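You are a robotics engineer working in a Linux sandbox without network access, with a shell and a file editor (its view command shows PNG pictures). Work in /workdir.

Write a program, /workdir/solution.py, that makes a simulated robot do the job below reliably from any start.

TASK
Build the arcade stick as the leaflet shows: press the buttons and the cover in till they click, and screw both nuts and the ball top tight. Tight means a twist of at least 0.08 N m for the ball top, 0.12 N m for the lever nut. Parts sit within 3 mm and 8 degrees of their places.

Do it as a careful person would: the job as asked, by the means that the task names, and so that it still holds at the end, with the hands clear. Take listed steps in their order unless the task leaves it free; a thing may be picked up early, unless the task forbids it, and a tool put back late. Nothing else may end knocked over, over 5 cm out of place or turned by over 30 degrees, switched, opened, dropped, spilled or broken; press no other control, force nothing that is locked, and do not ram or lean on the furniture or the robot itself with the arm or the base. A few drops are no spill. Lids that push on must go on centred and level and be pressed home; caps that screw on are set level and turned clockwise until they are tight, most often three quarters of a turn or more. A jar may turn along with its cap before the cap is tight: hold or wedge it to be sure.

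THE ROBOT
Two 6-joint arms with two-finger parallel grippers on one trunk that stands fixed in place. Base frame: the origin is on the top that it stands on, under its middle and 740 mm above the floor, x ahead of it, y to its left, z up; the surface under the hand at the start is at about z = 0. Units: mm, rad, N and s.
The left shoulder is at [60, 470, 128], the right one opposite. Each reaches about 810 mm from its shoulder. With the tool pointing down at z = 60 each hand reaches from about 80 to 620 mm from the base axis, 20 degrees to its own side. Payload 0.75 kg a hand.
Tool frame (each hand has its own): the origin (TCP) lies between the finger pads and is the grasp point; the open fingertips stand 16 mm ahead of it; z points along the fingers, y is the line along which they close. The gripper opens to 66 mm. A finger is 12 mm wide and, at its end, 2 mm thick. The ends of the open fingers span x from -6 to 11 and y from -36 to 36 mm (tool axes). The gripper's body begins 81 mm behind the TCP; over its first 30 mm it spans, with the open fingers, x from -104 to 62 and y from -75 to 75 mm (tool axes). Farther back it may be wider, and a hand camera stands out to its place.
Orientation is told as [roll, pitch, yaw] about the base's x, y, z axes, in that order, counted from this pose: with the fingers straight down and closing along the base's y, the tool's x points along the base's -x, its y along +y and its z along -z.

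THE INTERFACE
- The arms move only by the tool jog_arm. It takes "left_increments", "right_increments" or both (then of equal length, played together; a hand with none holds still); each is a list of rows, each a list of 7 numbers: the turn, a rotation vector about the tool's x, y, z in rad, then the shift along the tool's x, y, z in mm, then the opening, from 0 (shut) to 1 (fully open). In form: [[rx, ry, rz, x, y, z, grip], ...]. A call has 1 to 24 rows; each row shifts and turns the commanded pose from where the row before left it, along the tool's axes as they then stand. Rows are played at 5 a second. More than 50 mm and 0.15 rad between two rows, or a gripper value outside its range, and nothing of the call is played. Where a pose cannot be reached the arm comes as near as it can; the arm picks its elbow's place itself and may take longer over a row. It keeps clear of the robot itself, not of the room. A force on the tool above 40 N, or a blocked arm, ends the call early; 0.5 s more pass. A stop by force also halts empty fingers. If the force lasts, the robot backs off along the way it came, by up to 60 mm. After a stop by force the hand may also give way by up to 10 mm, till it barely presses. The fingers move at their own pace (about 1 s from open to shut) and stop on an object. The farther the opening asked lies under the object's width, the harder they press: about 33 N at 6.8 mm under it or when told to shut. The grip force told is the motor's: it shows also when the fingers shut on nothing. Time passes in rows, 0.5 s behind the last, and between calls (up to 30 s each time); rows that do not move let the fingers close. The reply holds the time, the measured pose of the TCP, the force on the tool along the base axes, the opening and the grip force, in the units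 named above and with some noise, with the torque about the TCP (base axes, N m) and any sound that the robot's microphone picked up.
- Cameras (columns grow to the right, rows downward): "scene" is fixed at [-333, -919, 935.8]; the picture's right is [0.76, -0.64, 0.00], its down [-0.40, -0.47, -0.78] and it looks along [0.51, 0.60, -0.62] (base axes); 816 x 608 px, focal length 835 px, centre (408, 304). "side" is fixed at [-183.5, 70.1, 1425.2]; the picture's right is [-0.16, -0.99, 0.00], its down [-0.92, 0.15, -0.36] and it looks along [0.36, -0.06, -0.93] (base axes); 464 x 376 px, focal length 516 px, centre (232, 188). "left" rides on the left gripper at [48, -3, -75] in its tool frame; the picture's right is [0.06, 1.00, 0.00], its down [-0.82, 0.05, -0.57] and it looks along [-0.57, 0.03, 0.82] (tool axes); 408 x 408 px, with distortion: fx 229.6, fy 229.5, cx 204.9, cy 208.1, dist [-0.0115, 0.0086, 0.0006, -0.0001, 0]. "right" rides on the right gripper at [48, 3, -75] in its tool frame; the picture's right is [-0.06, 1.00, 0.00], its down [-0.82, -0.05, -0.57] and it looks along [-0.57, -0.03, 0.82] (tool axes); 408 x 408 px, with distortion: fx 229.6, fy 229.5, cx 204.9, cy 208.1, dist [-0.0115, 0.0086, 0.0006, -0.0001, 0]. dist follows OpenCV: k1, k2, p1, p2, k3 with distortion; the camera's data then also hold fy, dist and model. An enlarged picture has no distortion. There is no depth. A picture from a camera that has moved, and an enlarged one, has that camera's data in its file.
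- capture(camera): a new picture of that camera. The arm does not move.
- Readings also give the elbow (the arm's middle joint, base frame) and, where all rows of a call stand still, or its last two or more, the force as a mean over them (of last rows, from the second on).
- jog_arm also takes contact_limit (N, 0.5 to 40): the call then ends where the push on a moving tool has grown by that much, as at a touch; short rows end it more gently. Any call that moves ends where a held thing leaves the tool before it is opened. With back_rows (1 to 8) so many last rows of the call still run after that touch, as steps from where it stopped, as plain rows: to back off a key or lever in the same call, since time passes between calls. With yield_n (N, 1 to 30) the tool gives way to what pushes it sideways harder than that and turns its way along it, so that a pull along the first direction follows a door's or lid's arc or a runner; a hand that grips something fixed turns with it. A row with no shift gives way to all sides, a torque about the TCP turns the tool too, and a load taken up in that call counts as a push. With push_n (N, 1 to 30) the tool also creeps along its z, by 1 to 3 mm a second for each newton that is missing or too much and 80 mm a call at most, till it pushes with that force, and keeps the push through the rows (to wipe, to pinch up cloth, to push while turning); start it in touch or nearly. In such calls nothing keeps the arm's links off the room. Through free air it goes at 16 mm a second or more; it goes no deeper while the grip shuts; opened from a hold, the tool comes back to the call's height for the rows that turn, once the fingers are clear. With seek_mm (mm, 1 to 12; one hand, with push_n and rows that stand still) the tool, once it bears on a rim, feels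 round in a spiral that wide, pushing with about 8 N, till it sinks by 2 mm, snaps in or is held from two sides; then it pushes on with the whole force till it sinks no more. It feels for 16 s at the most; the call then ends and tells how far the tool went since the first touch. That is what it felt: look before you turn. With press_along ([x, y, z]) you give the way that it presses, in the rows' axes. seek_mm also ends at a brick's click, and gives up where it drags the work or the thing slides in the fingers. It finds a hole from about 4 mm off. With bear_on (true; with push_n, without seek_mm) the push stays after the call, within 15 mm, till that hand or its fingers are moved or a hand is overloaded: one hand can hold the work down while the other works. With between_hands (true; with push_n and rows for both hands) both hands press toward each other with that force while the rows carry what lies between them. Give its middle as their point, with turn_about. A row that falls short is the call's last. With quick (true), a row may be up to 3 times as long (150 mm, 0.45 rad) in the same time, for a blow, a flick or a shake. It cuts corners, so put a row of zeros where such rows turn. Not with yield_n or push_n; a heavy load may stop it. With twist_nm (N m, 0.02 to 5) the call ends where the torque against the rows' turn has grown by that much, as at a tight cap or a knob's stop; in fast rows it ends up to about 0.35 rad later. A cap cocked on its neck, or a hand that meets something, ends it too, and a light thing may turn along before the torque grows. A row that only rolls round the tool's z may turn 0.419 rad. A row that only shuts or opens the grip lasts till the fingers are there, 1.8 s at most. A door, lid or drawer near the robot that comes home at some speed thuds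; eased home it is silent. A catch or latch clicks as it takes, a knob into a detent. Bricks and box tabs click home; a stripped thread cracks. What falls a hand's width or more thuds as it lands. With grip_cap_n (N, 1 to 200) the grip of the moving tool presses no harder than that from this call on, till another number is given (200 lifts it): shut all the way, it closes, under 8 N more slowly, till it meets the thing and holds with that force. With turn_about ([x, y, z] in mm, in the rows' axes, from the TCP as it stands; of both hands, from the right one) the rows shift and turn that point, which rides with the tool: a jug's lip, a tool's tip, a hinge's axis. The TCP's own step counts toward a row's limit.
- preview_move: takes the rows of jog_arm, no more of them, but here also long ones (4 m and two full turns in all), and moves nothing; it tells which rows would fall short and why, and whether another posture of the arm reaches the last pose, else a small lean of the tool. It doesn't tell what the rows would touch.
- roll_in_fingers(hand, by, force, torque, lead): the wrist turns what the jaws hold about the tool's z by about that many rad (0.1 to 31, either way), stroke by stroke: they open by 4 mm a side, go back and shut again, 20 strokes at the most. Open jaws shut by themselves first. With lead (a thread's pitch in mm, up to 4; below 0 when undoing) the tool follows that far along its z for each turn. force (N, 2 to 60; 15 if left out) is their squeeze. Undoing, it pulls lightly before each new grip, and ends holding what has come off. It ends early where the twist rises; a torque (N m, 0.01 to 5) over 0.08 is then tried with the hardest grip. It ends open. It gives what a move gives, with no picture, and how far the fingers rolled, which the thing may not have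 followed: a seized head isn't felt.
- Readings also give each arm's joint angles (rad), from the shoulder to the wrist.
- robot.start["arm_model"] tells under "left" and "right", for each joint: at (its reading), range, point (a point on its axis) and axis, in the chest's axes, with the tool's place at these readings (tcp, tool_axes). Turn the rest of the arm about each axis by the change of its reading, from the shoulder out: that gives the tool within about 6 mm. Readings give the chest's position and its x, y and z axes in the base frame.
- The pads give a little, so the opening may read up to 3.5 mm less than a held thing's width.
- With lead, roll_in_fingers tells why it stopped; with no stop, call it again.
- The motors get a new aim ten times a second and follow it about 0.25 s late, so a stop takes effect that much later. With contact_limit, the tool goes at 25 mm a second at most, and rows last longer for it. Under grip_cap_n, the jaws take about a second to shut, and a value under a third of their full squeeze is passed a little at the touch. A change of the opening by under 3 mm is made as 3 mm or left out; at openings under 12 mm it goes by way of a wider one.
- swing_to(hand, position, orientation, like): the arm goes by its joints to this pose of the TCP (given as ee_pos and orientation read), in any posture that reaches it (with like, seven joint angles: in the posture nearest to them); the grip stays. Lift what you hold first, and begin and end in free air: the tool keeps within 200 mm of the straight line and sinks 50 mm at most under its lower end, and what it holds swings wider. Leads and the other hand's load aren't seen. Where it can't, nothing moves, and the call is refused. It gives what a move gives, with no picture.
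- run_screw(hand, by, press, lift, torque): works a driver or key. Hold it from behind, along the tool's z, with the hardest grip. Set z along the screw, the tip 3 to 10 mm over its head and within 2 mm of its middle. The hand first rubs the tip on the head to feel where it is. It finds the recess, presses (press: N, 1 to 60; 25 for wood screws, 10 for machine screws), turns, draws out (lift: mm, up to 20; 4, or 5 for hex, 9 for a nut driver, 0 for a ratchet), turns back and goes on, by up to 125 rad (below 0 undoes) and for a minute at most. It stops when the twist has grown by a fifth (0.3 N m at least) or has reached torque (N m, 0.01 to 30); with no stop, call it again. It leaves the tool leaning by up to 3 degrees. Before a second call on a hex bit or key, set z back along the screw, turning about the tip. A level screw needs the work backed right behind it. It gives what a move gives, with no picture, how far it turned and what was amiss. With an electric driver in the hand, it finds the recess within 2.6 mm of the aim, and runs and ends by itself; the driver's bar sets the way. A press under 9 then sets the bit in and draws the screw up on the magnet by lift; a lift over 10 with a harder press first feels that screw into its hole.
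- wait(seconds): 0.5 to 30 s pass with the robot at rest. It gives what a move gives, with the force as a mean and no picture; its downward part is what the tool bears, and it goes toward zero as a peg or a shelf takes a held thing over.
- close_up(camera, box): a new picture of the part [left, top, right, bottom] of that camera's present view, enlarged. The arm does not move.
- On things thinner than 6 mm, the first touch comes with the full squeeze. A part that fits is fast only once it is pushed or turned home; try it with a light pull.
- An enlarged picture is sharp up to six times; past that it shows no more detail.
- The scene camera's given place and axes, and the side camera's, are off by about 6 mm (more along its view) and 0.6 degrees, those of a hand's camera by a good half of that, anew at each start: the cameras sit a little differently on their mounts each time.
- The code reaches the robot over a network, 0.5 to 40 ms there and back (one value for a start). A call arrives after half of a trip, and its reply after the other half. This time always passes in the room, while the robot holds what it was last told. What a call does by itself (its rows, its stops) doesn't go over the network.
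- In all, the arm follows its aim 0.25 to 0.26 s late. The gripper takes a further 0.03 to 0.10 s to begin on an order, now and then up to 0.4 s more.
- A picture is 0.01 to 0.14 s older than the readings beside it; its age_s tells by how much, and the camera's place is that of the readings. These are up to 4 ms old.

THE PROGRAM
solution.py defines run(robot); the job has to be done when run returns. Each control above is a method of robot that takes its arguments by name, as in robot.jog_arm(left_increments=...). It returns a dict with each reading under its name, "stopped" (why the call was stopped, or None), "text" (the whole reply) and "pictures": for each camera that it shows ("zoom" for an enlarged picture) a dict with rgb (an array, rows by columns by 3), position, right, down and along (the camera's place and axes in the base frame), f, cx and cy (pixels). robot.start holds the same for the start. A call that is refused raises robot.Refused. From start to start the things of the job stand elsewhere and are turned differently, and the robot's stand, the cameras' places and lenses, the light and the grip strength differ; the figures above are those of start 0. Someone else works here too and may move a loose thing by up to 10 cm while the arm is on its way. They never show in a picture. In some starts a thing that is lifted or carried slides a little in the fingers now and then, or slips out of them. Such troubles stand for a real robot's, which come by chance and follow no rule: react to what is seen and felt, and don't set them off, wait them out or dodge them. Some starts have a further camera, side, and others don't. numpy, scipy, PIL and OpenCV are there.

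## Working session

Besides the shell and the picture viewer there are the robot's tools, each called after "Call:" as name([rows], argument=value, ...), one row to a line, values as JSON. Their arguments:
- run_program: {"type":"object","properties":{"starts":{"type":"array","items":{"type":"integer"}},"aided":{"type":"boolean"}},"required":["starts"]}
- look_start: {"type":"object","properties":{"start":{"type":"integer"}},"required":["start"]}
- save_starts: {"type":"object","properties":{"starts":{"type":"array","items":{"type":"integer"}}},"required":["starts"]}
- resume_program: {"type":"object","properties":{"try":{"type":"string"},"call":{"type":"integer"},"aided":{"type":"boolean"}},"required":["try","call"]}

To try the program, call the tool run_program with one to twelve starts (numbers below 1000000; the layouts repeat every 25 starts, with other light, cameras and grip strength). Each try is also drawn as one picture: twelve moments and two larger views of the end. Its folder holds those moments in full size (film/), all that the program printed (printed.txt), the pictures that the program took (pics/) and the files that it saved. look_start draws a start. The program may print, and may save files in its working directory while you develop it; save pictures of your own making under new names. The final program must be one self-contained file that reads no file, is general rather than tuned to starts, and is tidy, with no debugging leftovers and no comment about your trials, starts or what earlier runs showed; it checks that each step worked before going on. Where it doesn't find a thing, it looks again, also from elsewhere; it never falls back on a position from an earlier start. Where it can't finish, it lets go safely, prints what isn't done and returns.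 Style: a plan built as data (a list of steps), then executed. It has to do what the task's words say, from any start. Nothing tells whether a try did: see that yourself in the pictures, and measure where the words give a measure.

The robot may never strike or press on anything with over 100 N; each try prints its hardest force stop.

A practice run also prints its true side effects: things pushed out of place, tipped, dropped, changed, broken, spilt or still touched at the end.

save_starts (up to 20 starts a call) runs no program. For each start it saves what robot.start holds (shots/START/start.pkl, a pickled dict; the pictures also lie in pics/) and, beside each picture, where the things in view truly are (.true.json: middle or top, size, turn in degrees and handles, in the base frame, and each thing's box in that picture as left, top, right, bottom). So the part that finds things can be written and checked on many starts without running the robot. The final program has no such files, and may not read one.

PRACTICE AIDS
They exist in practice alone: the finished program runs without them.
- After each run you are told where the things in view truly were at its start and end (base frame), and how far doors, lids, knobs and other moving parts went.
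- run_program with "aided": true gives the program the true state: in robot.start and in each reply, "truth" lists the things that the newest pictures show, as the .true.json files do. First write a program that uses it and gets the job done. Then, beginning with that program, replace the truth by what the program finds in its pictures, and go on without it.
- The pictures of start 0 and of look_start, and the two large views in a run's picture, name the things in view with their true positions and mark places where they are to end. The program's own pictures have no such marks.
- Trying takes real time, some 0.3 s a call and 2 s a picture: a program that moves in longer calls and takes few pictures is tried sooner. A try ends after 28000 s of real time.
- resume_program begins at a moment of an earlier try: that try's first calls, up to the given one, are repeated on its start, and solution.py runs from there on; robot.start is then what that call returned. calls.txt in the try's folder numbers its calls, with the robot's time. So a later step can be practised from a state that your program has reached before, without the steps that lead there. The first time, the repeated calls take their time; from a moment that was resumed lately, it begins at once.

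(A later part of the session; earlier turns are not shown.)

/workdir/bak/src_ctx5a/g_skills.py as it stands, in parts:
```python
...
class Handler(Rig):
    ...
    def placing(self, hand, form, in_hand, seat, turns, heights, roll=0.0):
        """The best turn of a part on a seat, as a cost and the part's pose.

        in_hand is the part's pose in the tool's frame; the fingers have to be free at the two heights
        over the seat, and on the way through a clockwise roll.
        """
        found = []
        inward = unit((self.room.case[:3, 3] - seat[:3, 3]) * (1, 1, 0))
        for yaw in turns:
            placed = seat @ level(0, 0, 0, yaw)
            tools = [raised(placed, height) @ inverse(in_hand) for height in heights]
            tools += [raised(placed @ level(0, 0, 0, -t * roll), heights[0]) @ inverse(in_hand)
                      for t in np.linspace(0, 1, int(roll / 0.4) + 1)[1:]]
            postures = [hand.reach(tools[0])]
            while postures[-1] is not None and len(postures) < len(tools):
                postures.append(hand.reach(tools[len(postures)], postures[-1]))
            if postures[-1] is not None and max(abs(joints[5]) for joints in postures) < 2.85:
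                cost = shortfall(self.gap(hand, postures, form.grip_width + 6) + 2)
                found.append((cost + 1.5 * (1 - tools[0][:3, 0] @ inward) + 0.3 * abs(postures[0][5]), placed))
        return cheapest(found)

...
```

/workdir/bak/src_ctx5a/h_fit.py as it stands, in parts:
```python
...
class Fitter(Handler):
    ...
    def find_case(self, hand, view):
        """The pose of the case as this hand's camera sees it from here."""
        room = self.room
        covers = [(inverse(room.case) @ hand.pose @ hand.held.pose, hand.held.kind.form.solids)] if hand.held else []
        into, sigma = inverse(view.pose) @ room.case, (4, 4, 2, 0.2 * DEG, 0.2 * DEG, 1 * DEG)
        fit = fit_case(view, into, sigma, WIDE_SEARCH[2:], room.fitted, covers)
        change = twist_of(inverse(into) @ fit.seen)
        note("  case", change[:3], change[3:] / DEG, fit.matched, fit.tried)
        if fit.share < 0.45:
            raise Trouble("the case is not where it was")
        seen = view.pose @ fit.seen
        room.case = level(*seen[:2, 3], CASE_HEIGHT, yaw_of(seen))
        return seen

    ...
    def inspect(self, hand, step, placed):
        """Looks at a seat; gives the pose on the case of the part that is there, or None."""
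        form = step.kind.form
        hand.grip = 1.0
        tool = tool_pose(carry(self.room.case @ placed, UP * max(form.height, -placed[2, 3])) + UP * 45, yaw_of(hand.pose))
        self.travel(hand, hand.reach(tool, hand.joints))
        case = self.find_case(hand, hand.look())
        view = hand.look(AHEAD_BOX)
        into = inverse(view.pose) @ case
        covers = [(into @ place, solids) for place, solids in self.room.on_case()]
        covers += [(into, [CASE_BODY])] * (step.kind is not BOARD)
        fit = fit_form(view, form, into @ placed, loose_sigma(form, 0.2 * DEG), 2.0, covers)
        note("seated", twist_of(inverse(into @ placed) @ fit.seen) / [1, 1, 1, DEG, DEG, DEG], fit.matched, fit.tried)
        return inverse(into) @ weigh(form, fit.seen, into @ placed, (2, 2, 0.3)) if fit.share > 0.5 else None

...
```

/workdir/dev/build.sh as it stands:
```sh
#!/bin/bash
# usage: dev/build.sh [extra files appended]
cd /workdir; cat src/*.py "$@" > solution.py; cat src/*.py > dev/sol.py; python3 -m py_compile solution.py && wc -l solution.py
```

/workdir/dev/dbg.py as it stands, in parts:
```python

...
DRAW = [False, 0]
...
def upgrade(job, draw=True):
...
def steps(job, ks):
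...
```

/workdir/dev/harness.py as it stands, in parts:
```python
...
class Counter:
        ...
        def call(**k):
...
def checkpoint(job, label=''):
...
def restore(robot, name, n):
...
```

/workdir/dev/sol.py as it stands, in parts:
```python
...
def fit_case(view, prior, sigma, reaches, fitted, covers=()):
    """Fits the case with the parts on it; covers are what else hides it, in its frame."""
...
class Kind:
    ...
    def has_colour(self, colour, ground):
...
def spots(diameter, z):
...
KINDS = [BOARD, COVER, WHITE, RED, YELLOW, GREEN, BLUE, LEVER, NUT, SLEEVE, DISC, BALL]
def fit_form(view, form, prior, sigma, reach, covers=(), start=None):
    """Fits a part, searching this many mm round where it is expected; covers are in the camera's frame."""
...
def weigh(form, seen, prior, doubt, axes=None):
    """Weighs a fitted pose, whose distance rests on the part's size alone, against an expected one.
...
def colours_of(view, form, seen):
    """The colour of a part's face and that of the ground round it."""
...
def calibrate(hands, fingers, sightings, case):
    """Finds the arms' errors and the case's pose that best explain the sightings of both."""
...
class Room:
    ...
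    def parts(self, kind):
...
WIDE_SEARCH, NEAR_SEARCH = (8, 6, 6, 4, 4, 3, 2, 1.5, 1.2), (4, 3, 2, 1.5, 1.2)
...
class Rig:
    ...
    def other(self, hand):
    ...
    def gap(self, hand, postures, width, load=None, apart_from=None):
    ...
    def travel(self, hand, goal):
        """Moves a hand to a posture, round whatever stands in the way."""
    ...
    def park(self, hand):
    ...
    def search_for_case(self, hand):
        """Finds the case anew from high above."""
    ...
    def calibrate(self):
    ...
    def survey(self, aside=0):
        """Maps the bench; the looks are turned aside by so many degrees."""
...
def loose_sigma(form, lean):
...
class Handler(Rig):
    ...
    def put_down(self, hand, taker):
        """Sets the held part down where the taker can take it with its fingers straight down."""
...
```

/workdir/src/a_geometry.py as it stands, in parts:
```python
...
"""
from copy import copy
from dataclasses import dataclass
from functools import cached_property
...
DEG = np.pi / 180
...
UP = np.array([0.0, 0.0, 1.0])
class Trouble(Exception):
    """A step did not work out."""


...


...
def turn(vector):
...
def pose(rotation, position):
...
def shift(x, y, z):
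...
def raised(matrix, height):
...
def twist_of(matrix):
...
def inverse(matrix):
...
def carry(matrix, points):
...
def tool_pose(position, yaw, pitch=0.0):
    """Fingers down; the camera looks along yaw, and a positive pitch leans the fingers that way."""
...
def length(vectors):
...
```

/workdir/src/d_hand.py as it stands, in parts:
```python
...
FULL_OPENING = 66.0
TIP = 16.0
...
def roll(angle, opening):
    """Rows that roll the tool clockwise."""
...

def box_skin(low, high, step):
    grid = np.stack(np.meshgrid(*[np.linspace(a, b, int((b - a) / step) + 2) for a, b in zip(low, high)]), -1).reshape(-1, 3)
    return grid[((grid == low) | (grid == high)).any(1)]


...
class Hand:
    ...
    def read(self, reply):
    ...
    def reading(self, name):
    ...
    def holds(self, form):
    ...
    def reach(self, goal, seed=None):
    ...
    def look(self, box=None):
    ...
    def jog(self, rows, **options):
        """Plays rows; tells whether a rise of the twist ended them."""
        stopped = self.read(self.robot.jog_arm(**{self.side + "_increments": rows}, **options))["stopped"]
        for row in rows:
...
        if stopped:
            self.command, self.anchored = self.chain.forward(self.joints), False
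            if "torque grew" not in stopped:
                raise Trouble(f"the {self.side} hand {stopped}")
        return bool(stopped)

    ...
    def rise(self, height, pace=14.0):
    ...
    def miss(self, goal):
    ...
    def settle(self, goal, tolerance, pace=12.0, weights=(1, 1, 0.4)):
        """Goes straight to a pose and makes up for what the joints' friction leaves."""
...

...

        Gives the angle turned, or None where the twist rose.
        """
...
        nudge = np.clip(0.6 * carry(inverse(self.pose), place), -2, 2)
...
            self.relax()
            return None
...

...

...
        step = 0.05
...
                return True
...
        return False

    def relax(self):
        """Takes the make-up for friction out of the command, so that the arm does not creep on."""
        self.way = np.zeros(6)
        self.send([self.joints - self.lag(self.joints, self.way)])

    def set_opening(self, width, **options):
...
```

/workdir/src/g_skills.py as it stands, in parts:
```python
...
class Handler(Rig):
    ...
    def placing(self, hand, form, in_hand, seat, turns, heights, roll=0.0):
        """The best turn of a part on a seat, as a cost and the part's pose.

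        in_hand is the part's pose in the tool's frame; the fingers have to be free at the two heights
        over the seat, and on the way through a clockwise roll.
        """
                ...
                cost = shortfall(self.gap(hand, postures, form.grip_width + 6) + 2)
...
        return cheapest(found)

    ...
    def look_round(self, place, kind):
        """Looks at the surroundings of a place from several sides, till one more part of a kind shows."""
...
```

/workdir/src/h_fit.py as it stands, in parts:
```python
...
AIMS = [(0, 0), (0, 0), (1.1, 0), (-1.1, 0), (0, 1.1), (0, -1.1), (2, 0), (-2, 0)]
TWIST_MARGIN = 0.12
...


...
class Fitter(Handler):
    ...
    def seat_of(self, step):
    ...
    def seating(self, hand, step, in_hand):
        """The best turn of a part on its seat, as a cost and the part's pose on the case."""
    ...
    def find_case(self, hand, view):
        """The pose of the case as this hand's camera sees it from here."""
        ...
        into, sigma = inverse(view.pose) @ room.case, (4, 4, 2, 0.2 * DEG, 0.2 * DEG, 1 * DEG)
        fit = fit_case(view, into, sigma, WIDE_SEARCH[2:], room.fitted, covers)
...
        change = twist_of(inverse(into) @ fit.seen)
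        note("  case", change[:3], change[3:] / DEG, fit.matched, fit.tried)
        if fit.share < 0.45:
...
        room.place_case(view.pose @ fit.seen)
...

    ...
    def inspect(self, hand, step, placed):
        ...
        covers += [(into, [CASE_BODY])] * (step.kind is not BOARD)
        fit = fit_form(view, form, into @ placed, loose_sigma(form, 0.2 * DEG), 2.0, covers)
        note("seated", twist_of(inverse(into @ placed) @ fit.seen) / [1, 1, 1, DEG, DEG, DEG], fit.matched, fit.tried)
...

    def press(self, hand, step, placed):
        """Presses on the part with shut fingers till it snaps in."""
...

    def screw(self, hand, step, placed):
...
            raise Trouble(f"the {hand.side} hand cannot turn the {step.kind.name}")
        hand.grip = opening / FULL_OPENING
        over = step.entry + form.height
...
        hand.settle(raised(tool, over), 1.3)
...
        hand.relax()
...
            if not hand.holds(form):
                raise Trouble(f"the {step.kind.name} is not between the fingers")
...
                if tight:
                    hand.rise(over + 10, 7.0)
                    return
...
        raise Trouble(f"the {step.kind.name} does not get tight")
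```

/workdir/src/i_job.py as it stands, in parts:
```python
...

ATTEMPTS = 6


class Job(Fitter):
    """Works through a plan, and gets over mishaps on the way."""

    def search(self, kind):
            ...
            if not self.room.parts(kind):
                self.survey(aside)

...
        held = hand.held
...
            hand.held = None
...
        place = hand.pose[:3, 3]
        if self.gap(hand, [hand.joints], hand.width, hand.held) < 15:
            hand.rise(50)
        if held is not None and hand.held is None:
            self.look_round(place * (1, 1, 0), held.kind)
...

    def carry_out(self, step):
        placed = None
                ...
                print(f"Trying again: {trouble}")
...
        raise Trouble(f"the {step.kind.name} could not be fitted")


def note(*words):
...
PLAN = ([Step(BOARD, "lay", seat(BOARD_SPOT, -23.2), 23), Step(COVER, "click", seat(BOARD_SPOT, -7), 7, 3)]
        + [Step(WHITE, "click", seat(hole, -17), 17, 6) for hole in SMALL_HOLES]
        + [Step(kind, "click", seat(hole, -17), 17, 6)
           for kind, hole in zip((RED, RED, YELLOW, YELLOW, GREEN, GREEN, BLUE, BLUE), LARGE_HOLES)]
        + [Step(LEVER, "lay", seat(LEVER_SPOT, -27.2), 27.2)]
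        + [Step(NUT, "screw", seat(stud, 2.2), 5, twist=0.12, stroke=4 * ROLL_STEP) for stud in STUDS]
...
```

```bash
cd /workdir && python3 - <<'E'
p='src/d_hand.py'; s=open(p).read()
a=s.index("def regrip("); b=s.index("def box_skin(")
s=s[:a]+s[b:]
a=s.index("    def strokes(self"); b=s.index("    def relax(self)")
s=s[:a]+'''    def strokes(self, stroke, place):
        """Takes hold at a place and turns clockwise, in as many strokes as go into a call.

        Gives the angle turned, or None where the twist rose.
        """
        opening = self.grip * FULL_OPENING
        nudge = np.clip(0.6 * carry(inverse(self.pose), place), -2, 2)
        forth = roll(0, 0) + roll(stroke, 0)
        again = roll(0, opening) + roll(-stroke, opening) + forth
        count = (23 - len(forth)) // len(again)
        if self.jog([[0, 0, 0, *nudge.tolist(), self.grip]] + forth + again * count, twist_nm=0.08):
            self.relax()
            return None
        return (count + 1) * stroke

    def wind_back(self, wrist, opening):
        """Lets go, and rolls back to an angle of the wrist."""
        self.jog(roll(0, opening) + roll(self.joints[5] - wrist, opening))

    def tighten(self, goal):
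        """Takes hold and turns on in small steps; tells whether the twist reached a goal."""
        self.set_opening(0)
        step = 0.05
        for _ in range(8):
            self.jog(roll(step / 2, 0) * 2)
            lacking = goal - self.reading("wrist_torque")[2]
            note("twist", goal - lacking, self.width, self.pose[:3, 3], self.reading("force"))
            if lacking < 0:
                return True
            step = np.clip(0.8 * lacking, 0.04, 0.12)
        return False

'''+s[b:]
s=s.replace('''        for row in rows:
            self.command, self.grip = self.command @ pose(turn(row[:3]), row[3:6]), row[6]
''','''        for row in rows:
            self.command, self.grip = self.command @ pose(turn(row[:3]), row[3:6]), float(row[6])
''')
open(p,'w').write(s)

p='src/h_fit.py'; s=open(p).read()
a=s.index("    def screw(self")
s=s[:a]+'''    def screw(self, hand, step, placed):
        """Runs a started part down its thread and tightens it."""
        form, opening = step.kind.form, step.kind.form.grip_width + 8
        # The wrist's axis stands a little off the thread's, which keeps the part away from the edge of the pads.
        middle = np.array([np.cos(step.stroke / 2), np.sin(step.stroke / 2), 0])
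        on_part = tool_pose(UP * (TIP + 3.5), 0) @ shift(*middle * -5 * max(0.0, middle[0]))
        turned = self.seating(hand, step, inverse(on_part))[1]
        if turned is None:
            raise Trouble(f"the {hand.side} hand cannot turn the {step.kind.name}")
        hand.grip = opening / FULL_OPENING
        over = step.entry + form.height
        self.travel(hand, hand.reach(raised(self.room.case @ turned @ on_part, over + 6)))
        tool = self.find_case(hand, hand.look()) @ turned @ on_part
        left = (inverse(self.seat_of(step)) @ placed)[2, 3]
        hand.settle(raised(tool, over), 1.3)
        hand.settle(raised(tool, max(left, 0)), 1.3, 5.0, (1, 1, 0.5))
        hand.relax()
        wrist = hand.joints[5]
        while left > -5:
            goal = raised(tool, max(left, 0))
            note("left", left, hand.miss(goal), hand.reading("force"))
            if length(hand.miss(goal)[:2]) > 4:
                raise Trouble(f"the fingers have wandered off the {step.kind.name}")
            angle = hand.strokes(step.stroke, goal[:3, 3])
            note("     ", angle, hand.miss(goal), hand.reading("force"), hand.reading("wrist_torque")[2], hand.width)
            if not hand.holds(form):
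                raise Trouble(f"the {step.kind.name} is not between the fingers")
            hand.wind_back(wrist, opening)
            if angle is None:
                tight = hand.tighten(step.twist + TWIST_MARGIN) and hand.holds(form)
                hand.wind_back(hand.joints[5] if tight else wrist, opening)
                if tight:
                    hand.rise(over + 10, 7.0)
                    return
            left -= THREAD_PITCH * (angle or 1.0) / (2 * np.pi)
        raise Trouble(f"the {step.kind.name} does not get tight")
'''
s=s.replace("TWIST_MARGIN = 0.12\n","TWIST_MARGIN = 0.12\nTHREAD_PITCH = 1.0\n")
s=s.replace('''        return inverse(into) @ weigh(form, fit.seen, into @ placed, (2, 2, 0.3)) if fit.share > 0.5 else None''',
'''        doubt = (0.2, 0.2, 4) if step.method == "screw" else (2, 2, 0.3)
        note("weighed", twist_of(inverse(into @ placed) @ weigh(form, fit.seen, into @ placed, doubt))[:3])
        return inverse(into) @ weigh(form, fit.seen, into @ placed, doubt) if fit.share > 0.5 else None''')
s=s.replace('''        fit = fit_case(view, into, sigma, WIDE_SEARCH[2:], room.fitted, covers)
        change''','''        fit = fit_case(view, into, sigma, WIDE_SEARCH[2:], room.fitted, covers)
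        if fit.share < 0.55 or length(twist_of(inverse(into) @ fit.seen)[:3]) > 2.5:
            starts = [fit.seen] + [into @ shift(*spot) for spot in spots(12, 0)[::2]]
            fit = max((fit_case(view, start, sigma, WIDE_SEARCH, room.fitted, covers) for start in starts), key=lambda fit: fit.share)
        change''')
s=s.replace('''            raise Trouble("the case is not where it was")''','''            raise CaseLost("the case is not where it was")''')
open(p,'w').write(s)

p='src/a_geometry.py'; s=open(p).read()
s=s.replace('''    """A step did not work out."""
''','''    """A step did not work out."""


class CaseLost(Trouble):
    """The case does not show where it is expected."""
''')
open(p,'w').write(s)

p='src/g_skills.py'; s=open(p).read()
s=s.replace("found.append((cost + 1.5 * (1 - tools[0][:3, 0] @ inward) + 0.3 * abs(postures[0][5]), placed))",
"cost += 1.5 * (1 - tools[0][:3, 0] @ inward) + 0.2 * (abs(postures[0][5]) + abs(postures[0][5] - hand.joints[5]))\n                found.append((cost, placed))")
open(p,'w').write(s)

p='src/i_job.py'; s=open(p).read()
a=s.index("    def recover("); b=s.index("    def carry_out(")
s=s[:a]+'''    def recover(self, hand, trouble):
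        """Gets the hand clear, and finds again what is lost."""
        held = hand.held
        if held is None or not hand.holds(held.kind.form):
            hand.held = None
            hand.set_opening(max(hand.width + 8, 30))
        place = hand.pose[:3, 3]
        if self.gap(hand, [hand.joints], hand.width, hand.held) < 15:
            hand.rise(50)
        if held is not None and hand.held is None:
            self.look_round(place * (1, 1, 0), held.kind)
        if isinstance(trouble, CaseLost):
            self.search_for_case(hand)

'''+s[b:]
s=s.replace("self.recover(self.busy)","self.recover(self.busy, trouble)")
open(p,'w').write(s)
E
cat > dev/x7.py <<'E'
def run(robot):
    job = upgrade(restore(robot, '013_start0', 84))
    steps(job, range(13, 19))
E
dev/build.sh dev/harness.py dev/dbg.py dev/x7.py
```

```text
1860 solution.py
```

Call:
resume_program(try="013_start0", call=84)

```text
start 0: the program crashed; ended at 1360 s after 670 calls; force stops 0; side effects: none; picture: runs/033_start0/film.png
truly, at the start (base frame, mm): arcade stick case middle [252.0, -15.0, 29.0], turned -89.0 degrees; lever unit middle [278.0, 341.0, 39.0], turned -19.0 degrees; shaft sleeve middle [131.0, 324.0, 16.0], turned 77.0 degrees; dust disc middle [397.0, 357.0, 9.0], turned 13.0 degrees; encoder board middle [589.0, 285.0, 7.0], turned 24.0 degrees; large push button middle [284.0, -310.0, 17.0], turned -90.0 degrees; large push button middle [424.0, 29.0, 13.0], turned -159.0 degrees; large push button middle [233.0, -511.0, 13.0], turned -64.0 degrees; large push button middle [442.0, -487.0, 13.0], turned -73.0 degrees; large push button middle [270.0, -382.0, 17.0], turned -151.0 degrees; large push button middle [346.0, -310.0, 17.0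], turned -90.0 degrees; large push button middle [411.0, -180.0, 13.0], turned -135.0 degrees; large push button middle [423.0, -329.0, 17.0], turned 91.0 degrees; small push button middle [124.0, -200.0, 13.0], turned 149.0 degrees; small push button middle [284.0, -248.0, 17.0], turned -90.0 degrees; small push button middle [211.0, -312.0, 17.0], turned -130.0 degrees
truly, at the end (base frame, mm): arcade stick case middle [251.0, -13.0, 29.0], turned -89.0 degrees; lever unit middle [224.0, 80.0, 58.0], turned 91.0 degrees; shaft sleeve middle [224.0, 80.0, 68.0], turned -138.0 degrees; dust disc middle [224.0, 79.0, 57.0], turned -141.0 degrees; encoder board middle [589.0, 285.0, 7.0], turned 24.0 degrees; large push button middle [284.0, -310.0, 17.0], turned -90.0 degrees; large push button middle [424.0, 29.0, 13.0], turned -159.0 degrees; large push button middle [233.0, -511.0, 13.0], turned -64.0 degrees; large push button middle [442.0, -487.0, 13.0], turned -73.0 degrees; large push button middle [270.0, -382.0, 17.0], turned -151.0 degrees; large push button middle [346.0, -310.0, 17.0], turned -90.0 degrees; large push button middle [411.0, -180.0, 13.0], turned -135.0 degrees; large push button middle [423.0, -329.0, 17.0], turned 91.0 degrees; small push button middle [124.0, -200.0, 13.0], turned 149.0 degrees; small push button middle [284.0, -248.0, 17.0], turned -90.0 degrees; small push button middle [211.0, -312.0, 17.0], turned -130.0 degrees
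.06 -0.02 -0.01] 268 403
279   off [0.86 0.06 3.21]
280   down 32.0 [-0.52  0.78 31.3 ] [-0.3, 0.1, 3.3]
281   down 24.0 [-0.52  0.41 22.84] [1.3, -0.3, 1.1]
282   down 16.0 [ 0.01  0.29 15.01] [1.0, -1.3, 2.1]
283   down 8.0 [-0.57  0.74  6.51] [1.1, 0.3, 1.7]
284   down 0.0 [-0.46  0.8  -0.09] [-2.2, 2.7, 10.0]
288     case [-0.13 -0.03 -0.34] [0.06 0.01 0.04] 338 550
289   seated [ 0.87  0.27  0.1  -0.03 -0.01 -0.  ] 307 372
289   weighed [0.89 0.24 0.01]
[ck 289] step 17 done, 66 s real, clock 502.3
== step 18 ball top
289   grasp left [367.78 466.37   0.  ] 0.75 47 0.0 True
293     raw [ 0.03 -0.02  1.76] 130 154
293   found [368.4  467.27   0.81] [367.78 466.37   0.  ] 0.73
295     raw [-0.1   0.15 -0.2 ] 140 154
297   width 33.3 [-1.12  0.76 -0.65] [1.0, -0.4, 4.7]
298     tipped  [ 0.03  0.83 -0.63] [-0.34 -0.16  0.  ] 85 105
298     in hand [0.   0.92 0.62] [-0. -0.  0.] 85 105 w 33.3
298   held [ 2.34  0.08 24.33]
302     tipped  [ 0.63  0.01 -0.81] [ 0.02  0.11 -0.  ] 87 106
302     in hand [-0.67  0.02  0.81] [-0.  0. -0.] 89 106 w 33.3
302   held [ 2.07  0.09 24.49]
303     case [ 0.03 -0.23 -0.18] [ 0.04  0.02 -0.05] 406 615
305     case [-0.17  0.21 -0.31] [0.07 0.   0.04] 331 478
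305   off [ 0.43 -0.93  3.05]
307     case [-0.07  0.56 -0.05] [ 0.07 -0.01  0.06] 327 482
307   off [0.48 0.44 2.76]
308   touch [-1.42 -0.49  7.95] [0.0, 2.5, 15.9]
310   turned [-1.23 -0.18  3.45] [1.6, -2.8, 5.1]
311   pulled [ 0.  -0.1  0.1] [1.3, -3.5, -13.0]
316     case [ 0.01 -0.69  0.27] [-0.23  0.06 -0.1 ] 547 914
317   seated [-0.02  0.05 -0.04 -0.   -0.    0.  ] 33 154
317   weighed [-0.    0.01  0.07]
Trying again: the ball top is not on its seat
Trying again: no ball top is within reach
Trying again: no ball top is within reach
Trying again: no ball top is within reach
Trying again: no ball top is within reach
Trying again: no ball top is within reach
Traceback (most recent call last):
  File "solution.py", line 1860, in run
    steps(job, range(13, 19))
    ~~~~~^^^^^^^^^^^^^^^^^^^^
  File "solution.py", line 1856, in steps
    job.carry_out(PLAN[k])
    ~~~~~~~~~~~~~^^^^^^^^^
  File "solution.py", line 1763, in carry_out
    raise Trouble(f"the {step.kind.name} could not be fitted")
<run_path>.Trouble: the ball top could not be fitted
```

```bash
cd /workdir; grep -v "tipped\|in hand\|  raw\|  case" runs/033_start0/printed.txt | cut -c1-130 | sed -n 14,135p; python3 dev/mont.py v/a.png 3 420 runs/033_start0/o0{266,267,288,289,316,317}.jpg
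```

```text
111   weighed [-0.91  0.23  0.04]
[ck 111] step 13 done, 45 s real, clock 158.2
== step 14 nut
111   grasp left [376.16 280.95   4.  ] 0.99 32 0.0 True
114   found [376.28 280.76   3.92] [376.16 280.95   4.  ] 0.85
118   width 18.6 [-1.27  0.36 -0.56] [-1.0, 1.1, 4.0]
119   held [ 1.95  0.15 20.27]
122   held [ 1.89  0.16 20.36]
125   off [ 0.35 -0.87  4.79]
127   off [-0.2  -0.23  3.39]
128   touch [-0.37 -0.43  3.77] [0.0, 2.5, 14.8]
129   turned [0.14 0.07 2.7 ] [-3.4, 6.3, 1.1]
130   pulled [-1.01  0.19  0.95] [-0.1, 0.0, -11.7]
136   seated [-0.58 -0.59  2.44 -0.    0.01  0.  ] 184 267
136   weighed [-0.13 -0.01  4.09]
141   left 4.09 [ 0.5  -0.78  0.72] [-0.2, 0.7, -0.7]
142         3.28 [-1.89 -2.01  0.63] [-0.5, -6.3, 0.9] 0.0 18.6
143   left 3.57 [ 0.19 -0.6   0.74] [0.9, -2.3, 0.1]
144         3.28 [-1.08 -2.11  0.22] [-0.4, -3.0, -2.1] 0.04 18.8
145   left 3.05 [-1.01 -0.02  0.78] [-0.5, 0.5, 0.0]
146         3.28 [-3.21 -0.33  0.92] [-2.5, 2.6, 0.3] 0.02 17.4
147   left 2.53 [-0.01  0.1   1.89] [-1.4, 2.2, -0.3]
148         3.28 [-1.5  -1.42  1.19] [-0.9, -2.0, 0.4] 0.03 18.6
149   left 2.01 [-0.3  -0.82  1.5 ] [-0.3, 0.6, -0.4]
150         3.28 [-0.69 -1.82  0.99] [-0.4, -1.6, -0.6] 0.03 18.8
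151   left 1.48 [ 1.   -0.39  1.59] [0.2, -1.9, 0.6]
152         3.28 [-1.48 -1.42  0.82] [0.2, -3.2, 2.7] 0.03 17.4
153   left 0.96 [0.59 0.3  1.53] [-1.7, 0.8, -0.3]
154         3.28 [-1.18 -1.42  0.12] [-0.6, -3.1, -1.2] 0.05 18.6
155   left 0.44 [ 0.1  -0.22  0.55] [0.3, -2.0, 0.3]
156         3.28 [-1.88 -0.62 -0.04] [0.7, -3.4, 0.6] 0.03 18.6
157   left -0.08 [-0.6   0.48  0.21] [0.4, 0.3, -0.5]
158         3.28 [-1.09 -0.83  0.3 ] [0.2, -4.4, 0.3] 0.01 17.4
159   left -0.6 [0.39 0.18 0.29] [0.0, -0.4, -0.8]
160         3.28 [-1.09 -0.73  0.1 ] [-0.8, -1.2, 0.0] 0.04 18.6
161   left -1.13 [-0.19 -0.12 -0.11] [-1.2, 2.2, -0.8]
163         None [-1.38 -0.63 -0.3 ] [-1.2, 1.1, -9.3] -0.11 17.4
166   twist 0.14 17.4 [261.97  77.47  72.64] [-2.1, 1.5, -3.3]
167   twist 0.22 17.4 [261.88  77.37  72.64] [-2.1, 1.3, -0.7]
168   twist 0.23 17.4 [261.86  77.45  72.64] [-1.4, 0.1, -0.5]
169   twist 0.23 17.7 [261.76  77.35  72.65] [-1.6, -0.6, -0.3]
170   twist 0.31 17.7 [261.57  77.26  72.73] [-2.8, 0.2, -0.2]
[ck 172] step 14 done, 199 s real, clock 290.6
== step 15 nut
172   grasp left [350.63 203.39   4.  ] 1.01 32 0.0 True
175   found [351.21 203.36   3.45] [350.63 203.39   4.  ] 0.87
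179   width 17.7 [-0.   -0.27 -0.27] [1.2, 0.0, 9.2]
180   held [ 3.21  0.14 20.19]
184   held [ 4.    0.17 20.94]
187   off [-0.63  0.17  3.1 ]
189   off [0.34 0.14 2.42]
190   touch [-0.05 -0.01  5.08] [-0.3, 1.0, 17.3]
191   turned [-0.42 -0.08  3.82] [0.0, 0.2, -0.8]
192   pulled [0.58 0.   1.31] [0.2, 0.6, -11.6]
198   seated [-0.45 -0.53  3.2  -0.02  0.    0.  ] 197 267
198   weighed [-0.02 -0.1   4.53]
203   left 4.53 [-0.14 -1.12  0.02] [-0.4, 0.0, -0.2]
204         3.28 [1.81 1.3  0.74] [-0.1, 5.2, 2.9] -0.01 18.6
205   left 4.01 [ 1.46 -0.79  1.42] [0.1, -0.6, -0.7]
206         3.28 [1.12 1.9  0.77] [-0.2, 4.6, 0.1] 0.03 17.7
207   left 3.49 [ 1.05 -0.1   1.44] [0.3, -0.1, -0.6]
208         3.28 [1.54 1.91 0.95] [3.1, 0.7, 0.1] 0.02 18.0
209   left 2.96 [-0.61 -1.01  1.54] [1.0, -0.8, 0.3]
210         3.28 [0.81 2.9  1.79] [0.1, 6.9, 1.3] 0.07 17.7
211   left 2.44 [ 0.08 -0.51  2.04] [0.3, -0.5, 0.5]
212         3.28 [1.86 1.62 1.54] [1.0, 1.8, 1.1] 0.08 17.7
213   left 1.92 [0.18 0.7  1.85] [-0.1, 1.9, -0.6]
214         3.28 [0.64 2.5  1.6 ] [-0.9, 8.5, 4.0] 0.03 18.6
215   left 1.4 [-0.6  -0.61  2.27] [-0.3, 0.6, -0.8]
216         3.28 [0.95 2.29 1.49] [0.9, 6.2, 3.7] 0.03 18.8
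217   left 0.88 [-0.22  0.28  1.89] [-0.4, 1.8, -0.1]
218         3.28 [1.24 2.28 1.21] [-2.0, 8.4, 2.0] 0.02 18.8
219   left 0.35 [-0.14  0.47  2.12] [-0.3, 1.1, -0.3]
220         3.28 [0.85 2.49 1.05] [-2.0, 8.5, 8.4] 0.04 17.7
221   left -0.17 [ 0.19 -0.22  1.55] [-0.1, 1.2, 0.4]
222         3.28 [0.94 2.37 0.7 ] [-0.9, 10.2, 5.0] 0.05 17.7
223   left -0.69 [0.99 0.09 0.54] [0.6, 0.1, 1.0]
225         None [2.4  0.91 0.42] [1.3, -0.5, -11.1] -0.27 17.7
228   twist 0.23 17.4 [180.23  77.09  73.32] [1.1, -1.4, -1.0]
229   twist 0.34 17.7 [180.6   77.27  73.33] [0.2, 0.2, -5.7]
[ck 231] step 15 done, 161 s real, clock 419.4
== step 16 sleeve
231   grasp left [127.1  323.12   0.  ] 6.18 25 22.0 True
234   found [125.63 323.2    0.32] [127.1  323.12   0.  ] 0.94
238   width 12.2 [ 0.34 -0.51 -0.08] [-0.9, -0.8, 8.3]
239   held [-5.65 -0.04 32.53]
243   held [-5.99  0.14 32.33]
246   off [-1.07 -1.43  4.55]
248   off [-0.17  0.    3.61]
249   down 32.0 [-0.8  -0.51 30.31] [1.0, -0.3, 2.3]
250   down 24.0 [-1.02 -0.01 23.13] [0.1, -1.3, 1.6]
251   down 16.0 [-0.63 -0.5  13.87] [-0.7, -1.0, 2.0]
252   down 8.0 [-0.83 -0.19  7.27] [-1.9, -0.5, 3.0]
253   down 0.0 [-0.53 -0.76  0.28] [-1.0, 1.2, 10.2]
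258   seated [ 0.2   0.96  1.46 -0.01 -0.02  0.  ] 185 262
258   weighed [0.38 0.38 0.02]
[ck 258] step 16 done, 46 s real, clock 456.0
== step 17 dust disc
258   grasp left [391.3  359.09   4.  ] 1.26 34 0.0 True
261   found [391.91 358.78   4.16] [391.3  359.09   4.  ] 0.86
265   width 20.6 [ 0.64 -0.22 -0.37] [0.7, 0.1, 13.8]
266   held [ 3.47  0.12 19.43]
270   held [ 3.46  0.14 19.46]
273   off [-0.   -0.69  4.47]
275   off [ 1.08 -0.7   3.06]
277   off [ 1.02 -0.37  3.21]
279   off [0.86 0.06 3.21]
280   down 32.0 [-0.52  0.78 31.3 ] [-0.3, 0.1, 3.3]
281   down 24.0 [-0.52  0.41 22.84] [1.3, -0.3, 1.1]
282   down 16.0 [ 0.01  0.29 15.01] [1.0, -1.3, 2.1]
283   down 8.0 [-0.57  0.74  6.51] [1.1, 0.3, 1.7]
284   down 0.0 [-0.46  0.8  -0.09] [-2.2, 2.7, 10.0]
289   seated [ 0.87  0.27  0.1  -0.03 -0.01 -0.  ] 307 372
289   weighed [0.89 0.24 0.01]
[ck 289] step 17 done, 66 s real, clock 502.3
== step 18 ball top
289   grasp left [367.78 466.37   0.  ] 0.75 47 0.0 True
293   found [368.4  467.27   0.81] [367.78 466.37   0.  ] 0.73
297   width 33.3 [-1.12  0.76 -0.65] [1.0, -0.4, 4.7]
298   held [ 2.34  0.08 24.33]
302   held [ 2.07  0.09 24.49]
305   off [ 0.43 -0.93  3.05][ WARN:0@0.019] global loadsave.cpp:275 findDecoder imread_('runs/033_start0/o0267.jpg'): can't open/read file: check file path/integrity
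Traceback (most recent call last):
  File "/workdir/dev/mont.py", line 18, in <module>
    mont(sys.argv[4:],sys.argv[1],int(sys.argv[2]),int(sys.argv[3]))
    ~~~~^^^^^^^^^^^^^^^^^^^^^^^^^^^^^^^^^^^^^^^^^^^^^^^^^^^^^^^^^^^^
  File "/workdir/dev/mont.py", line 7, in mont
    s=w/i.shape[1]
        ^^^^^^^
AttributeError: 'NoneType' object has no attribute 'shape'
```

View /workdir/v/a.png

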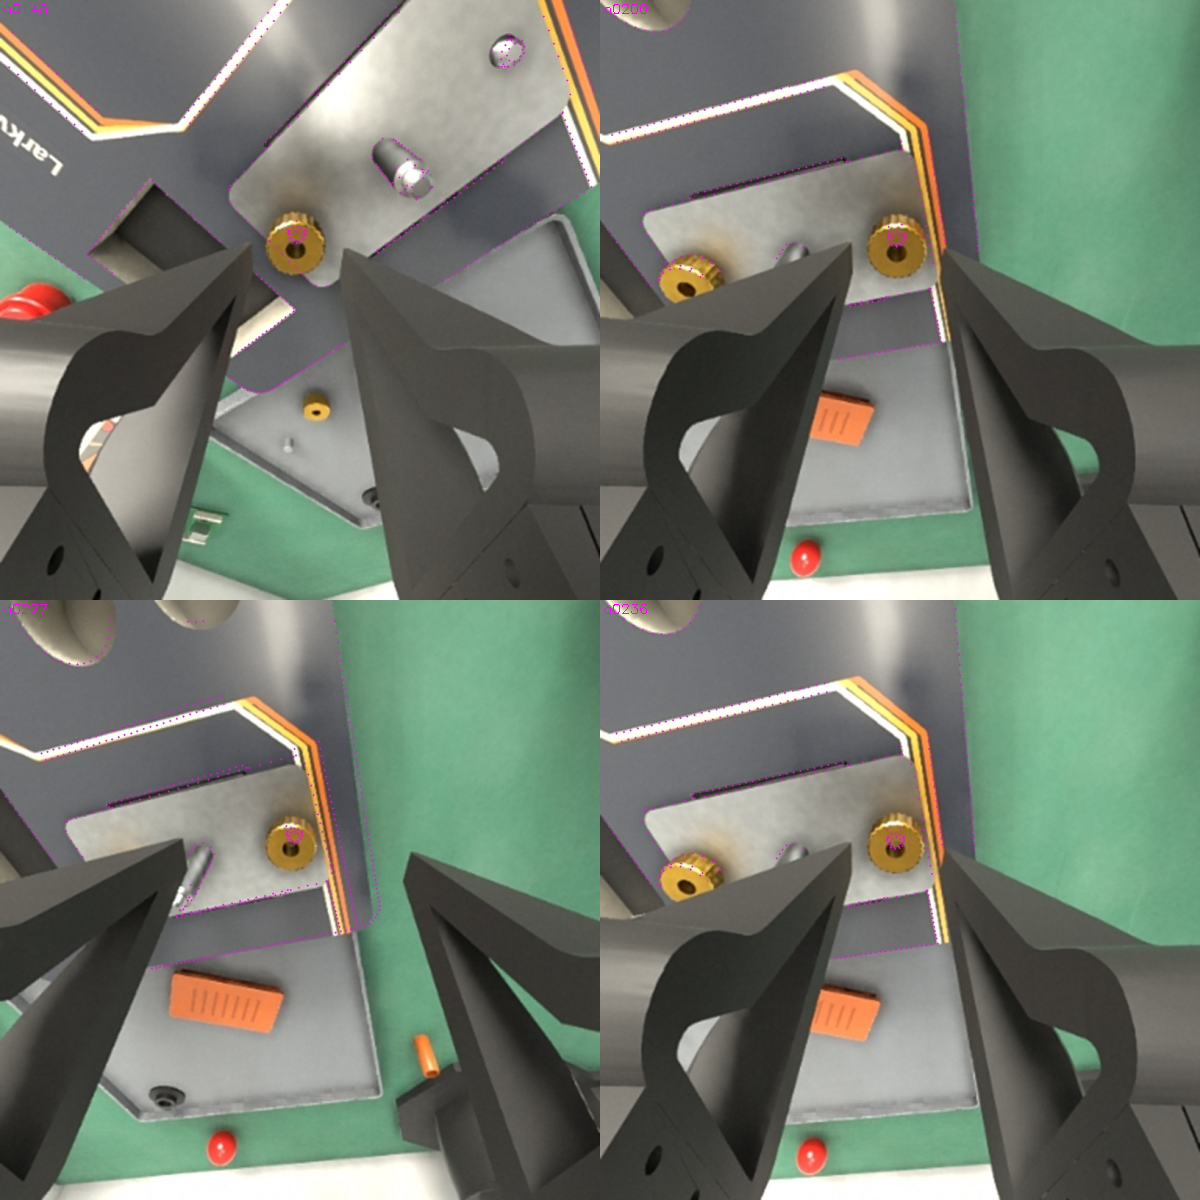

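```bash
cd /workdir && python3 - <<'E'
p='src/h_fit.py'; s=open(p).read()
a=s.index("        fit = fit_form(view, form, into @ placed, loose_sigma(form, 0.2 * DEG), 2.0, covers)"); b=s.index("    def press(self")
s=s[:a]+'''        heights = np.arange(0, (step.entry if step.method == "screw" else 0) + 1, 2.5)
        fit = max((fit_form(view, form, into @ raised(placed, height), loose_sigma(form, 0.2 * DEG), 2.0, covers)
                   for height in heights), key=lambda fit: fit.matched)
        note("seated", twist_of(inverse(into @ placed) @ fit.seen) / [1, 1, 1, DEG, DEG, DEG], fit.matched, fit.tried,
             step.kind.has_colour(*colours_of(view, form, fit.seen)))
        doubt = (0.2, 0.2, 6) if step.method == "screw" else (2, 2, 0.3)
        return inverse(into) @ weigh(form, fit.seen, into @ placed, doubt) if fit.share > 0.5 else None

'''+s[b:]
open(p,'w').write(s)

p='src/i_job.py'; s=open(p).read()
s=s.replace('''                self.survey(aside)
''','''                self.survey(aside)
        if not self.room.parts(kind):
            raise Defeat(f"no {kind.name} is to be seen")
''')
s=s.replace('''raise Trouble(f"the {step.kind.name} could not be fitted")''','''raise Defeat(f"the {step.kind.name} could not be fitted")

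    def withdraw(self):
        """Sets down what is still held, and takes both hands away from the work."""
        for hand in self.busy, self.other(self.busy):
            with suppress(Trouble):
                if hand.held is not None:
                    self.put_down(hand, hand)
            with suppress(Trouble):
                self.park(hand)''')
s=s.replace('''ATTEMPTS = 6
''','''ATTEMPTS = 6


class Defeat(Exception):
    """A step cannot be done."""
''')
s+='''

def run(robot):
    job = Job(robot)
    try:
        job.calibrate()
        job.survey()
        for step in PLAN:
            job.carry_out(step)
    except (Trouble, Defeat, robot.Refused) as reason:
        print(f"Stopped: {reason}")
    job.withdraw()
    left = [step.kind.name for step in PLAN[len(job.room.fitted):]]
    print(f"Not done: {', '.join(left)}" if left else "The arcade stick is built.")
'''
open(p,'w').write(s)
p='src/a_geometry.py'; s=open(p).read()
s=s.replace("from copy import copy\n","from contextlib import suppress\nfrom copy import copy\n")
open(p,'w').write(s)
E
cat > dev/full.py <<'E'
_run = run
_carry = Job.carry_out
def _step(job, step):
    k = PLAN.index(step) if False else [s is step for s in PLAN].index(True)
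    if k == 0:
        DRAW[:] = True, job.hands[0].robot
        n = [t.kind for t in job.room.loose]
        print('map off:', {kind.name: n.count(kind) for kind in KINDS if n.count(kind) != kind.count})
        checkpoint(job, 'surveyed')
    print(f'== step {k} {step.kind.name}'); t = time.time()
    _carry(job, step)
    checkpoint(job, f'step {k} done, {time.time() - t:.0f} s real, clock {job.busy.reply["clock"]}')
Job.carry_out = _step
_print = print
LOG = []
def print(*a):
    LOG.append(' '.join(str(x) for x in a)); open('log.txt', 'a').write(LOG[-1] + '\n')
    if LOG[-1].startswith(('Try', 'Stop', 'Not done', 'The arc', 'map off')): _print(getattr(DRAW[1], 'n', ''), LOG[-1][:150])
def run(robot):
    _run(Counter(robot))
E
dev/build.sh dev/harness.py dev/dbg.py dev/full.py
```

```text
1909 solution.py
```

Call:
run_program(starts=[2])

```text
start 2: the program ran to its end; ended at 1355 s after 834 calls; force stops 1, the hardest at 40 N; side effects: none; picture: runs/034_start2/film.png
truly, at the start (base frame, mm): arcade stick case middle [275.0, 35.0, 29.0], turned -90.0 degrees; lever unit middle [228.0, 417.0, 39.0], turned 44.0 degrees; shaft sleeve middle [491.0, 447.0, 16.0], turned -24.0 degrees; dust disc middle [408.0, 308.0, 9.0], turned -7.0 degrees; encoder board middle [540.0, 335.0, 7.0], turned 8.0 degrees; large push button middle [284.0, -260.0, 17.0], turned -90.0 degrees; large push button middle [427.0, 105.0, 13.0], turned -100.0 degrees; large push button middle [369.0, -437.0, 13.0], turned 17.0 degrees; large push button middle [365.0, -321.0, 17.0], turned 117.0 degrees; large push button middle [222.0, -198.0, 17.0], turned -90.0 degrees; large push button middle [346.0, -260.0, 17.0], turned -90.0 degrees; large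 push button middle [205.0, -442.0, 13.0], turned -138.0 degrees; large push button middle [89.0, -134.0, 13.0], turned -101.0 degrees; small push button middle [282.0, -436.0, 13.0], turned -102.0 degrees; small push button middle [284.0, -198.0, 17.0], turned -90.0 degrees; small push button middle [70.0, -217.0, 13.0], turned 93.0 degrees
truly, at the end (base frame, mm): arcade stick case middle [276.0, 37.0, 29.0], turned -91.0 degrees; lever unit middle [251.0, 130.0, 58.0], turned 90.0 degrees; shaft sleeve middle [251.0, 129.0, 68.0], turned 68.0 degrees; dust disc middle [251.0, 129.0, 57.0], turned 83.0 degrees; encoder board middle [339.0, 119.0, 34.0], turned -90.0 degrees; large push button middle [259.0, 43.0, 46.0], turned 14.0 degrees; large push button middle [218.0, 44.0, 46.0], turned 155.0 degrees; large push button middle [271.0, 2.0, 46.0], turned -56.0 degrees; large push button middle [230.0, 3.0, 46.0], turned -76.0 degrees; large push button middle [230.0, -38.0, 46.0], turned 74.0 degrees; large push button middle [271.0, -39.0, 46.0], turned 166.0 degrees; large push button middle [222.0, -79.0, 46.0], turned 69.0 degrees; large push button middle [263.0, -80.0, 46.0], turned 107.0 degrees; small push button middle [338.0, -39.0, 46.0], turned -132.0 degrees; small push button middle [337.0, -80.0, 46.0], turned 179.0 degrees; small push button middle [338.0, 2.0, 46.0], turned -14.0 degrees
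83 map off: {}
645 Trying again: the fingers do not get round the nut
653 Trying again: the left hand stopped in row 1 (left hand): the force on the tool passed its limit at 40 N (the readings are from after the stop); the c
834 The arcade stick is built.
```

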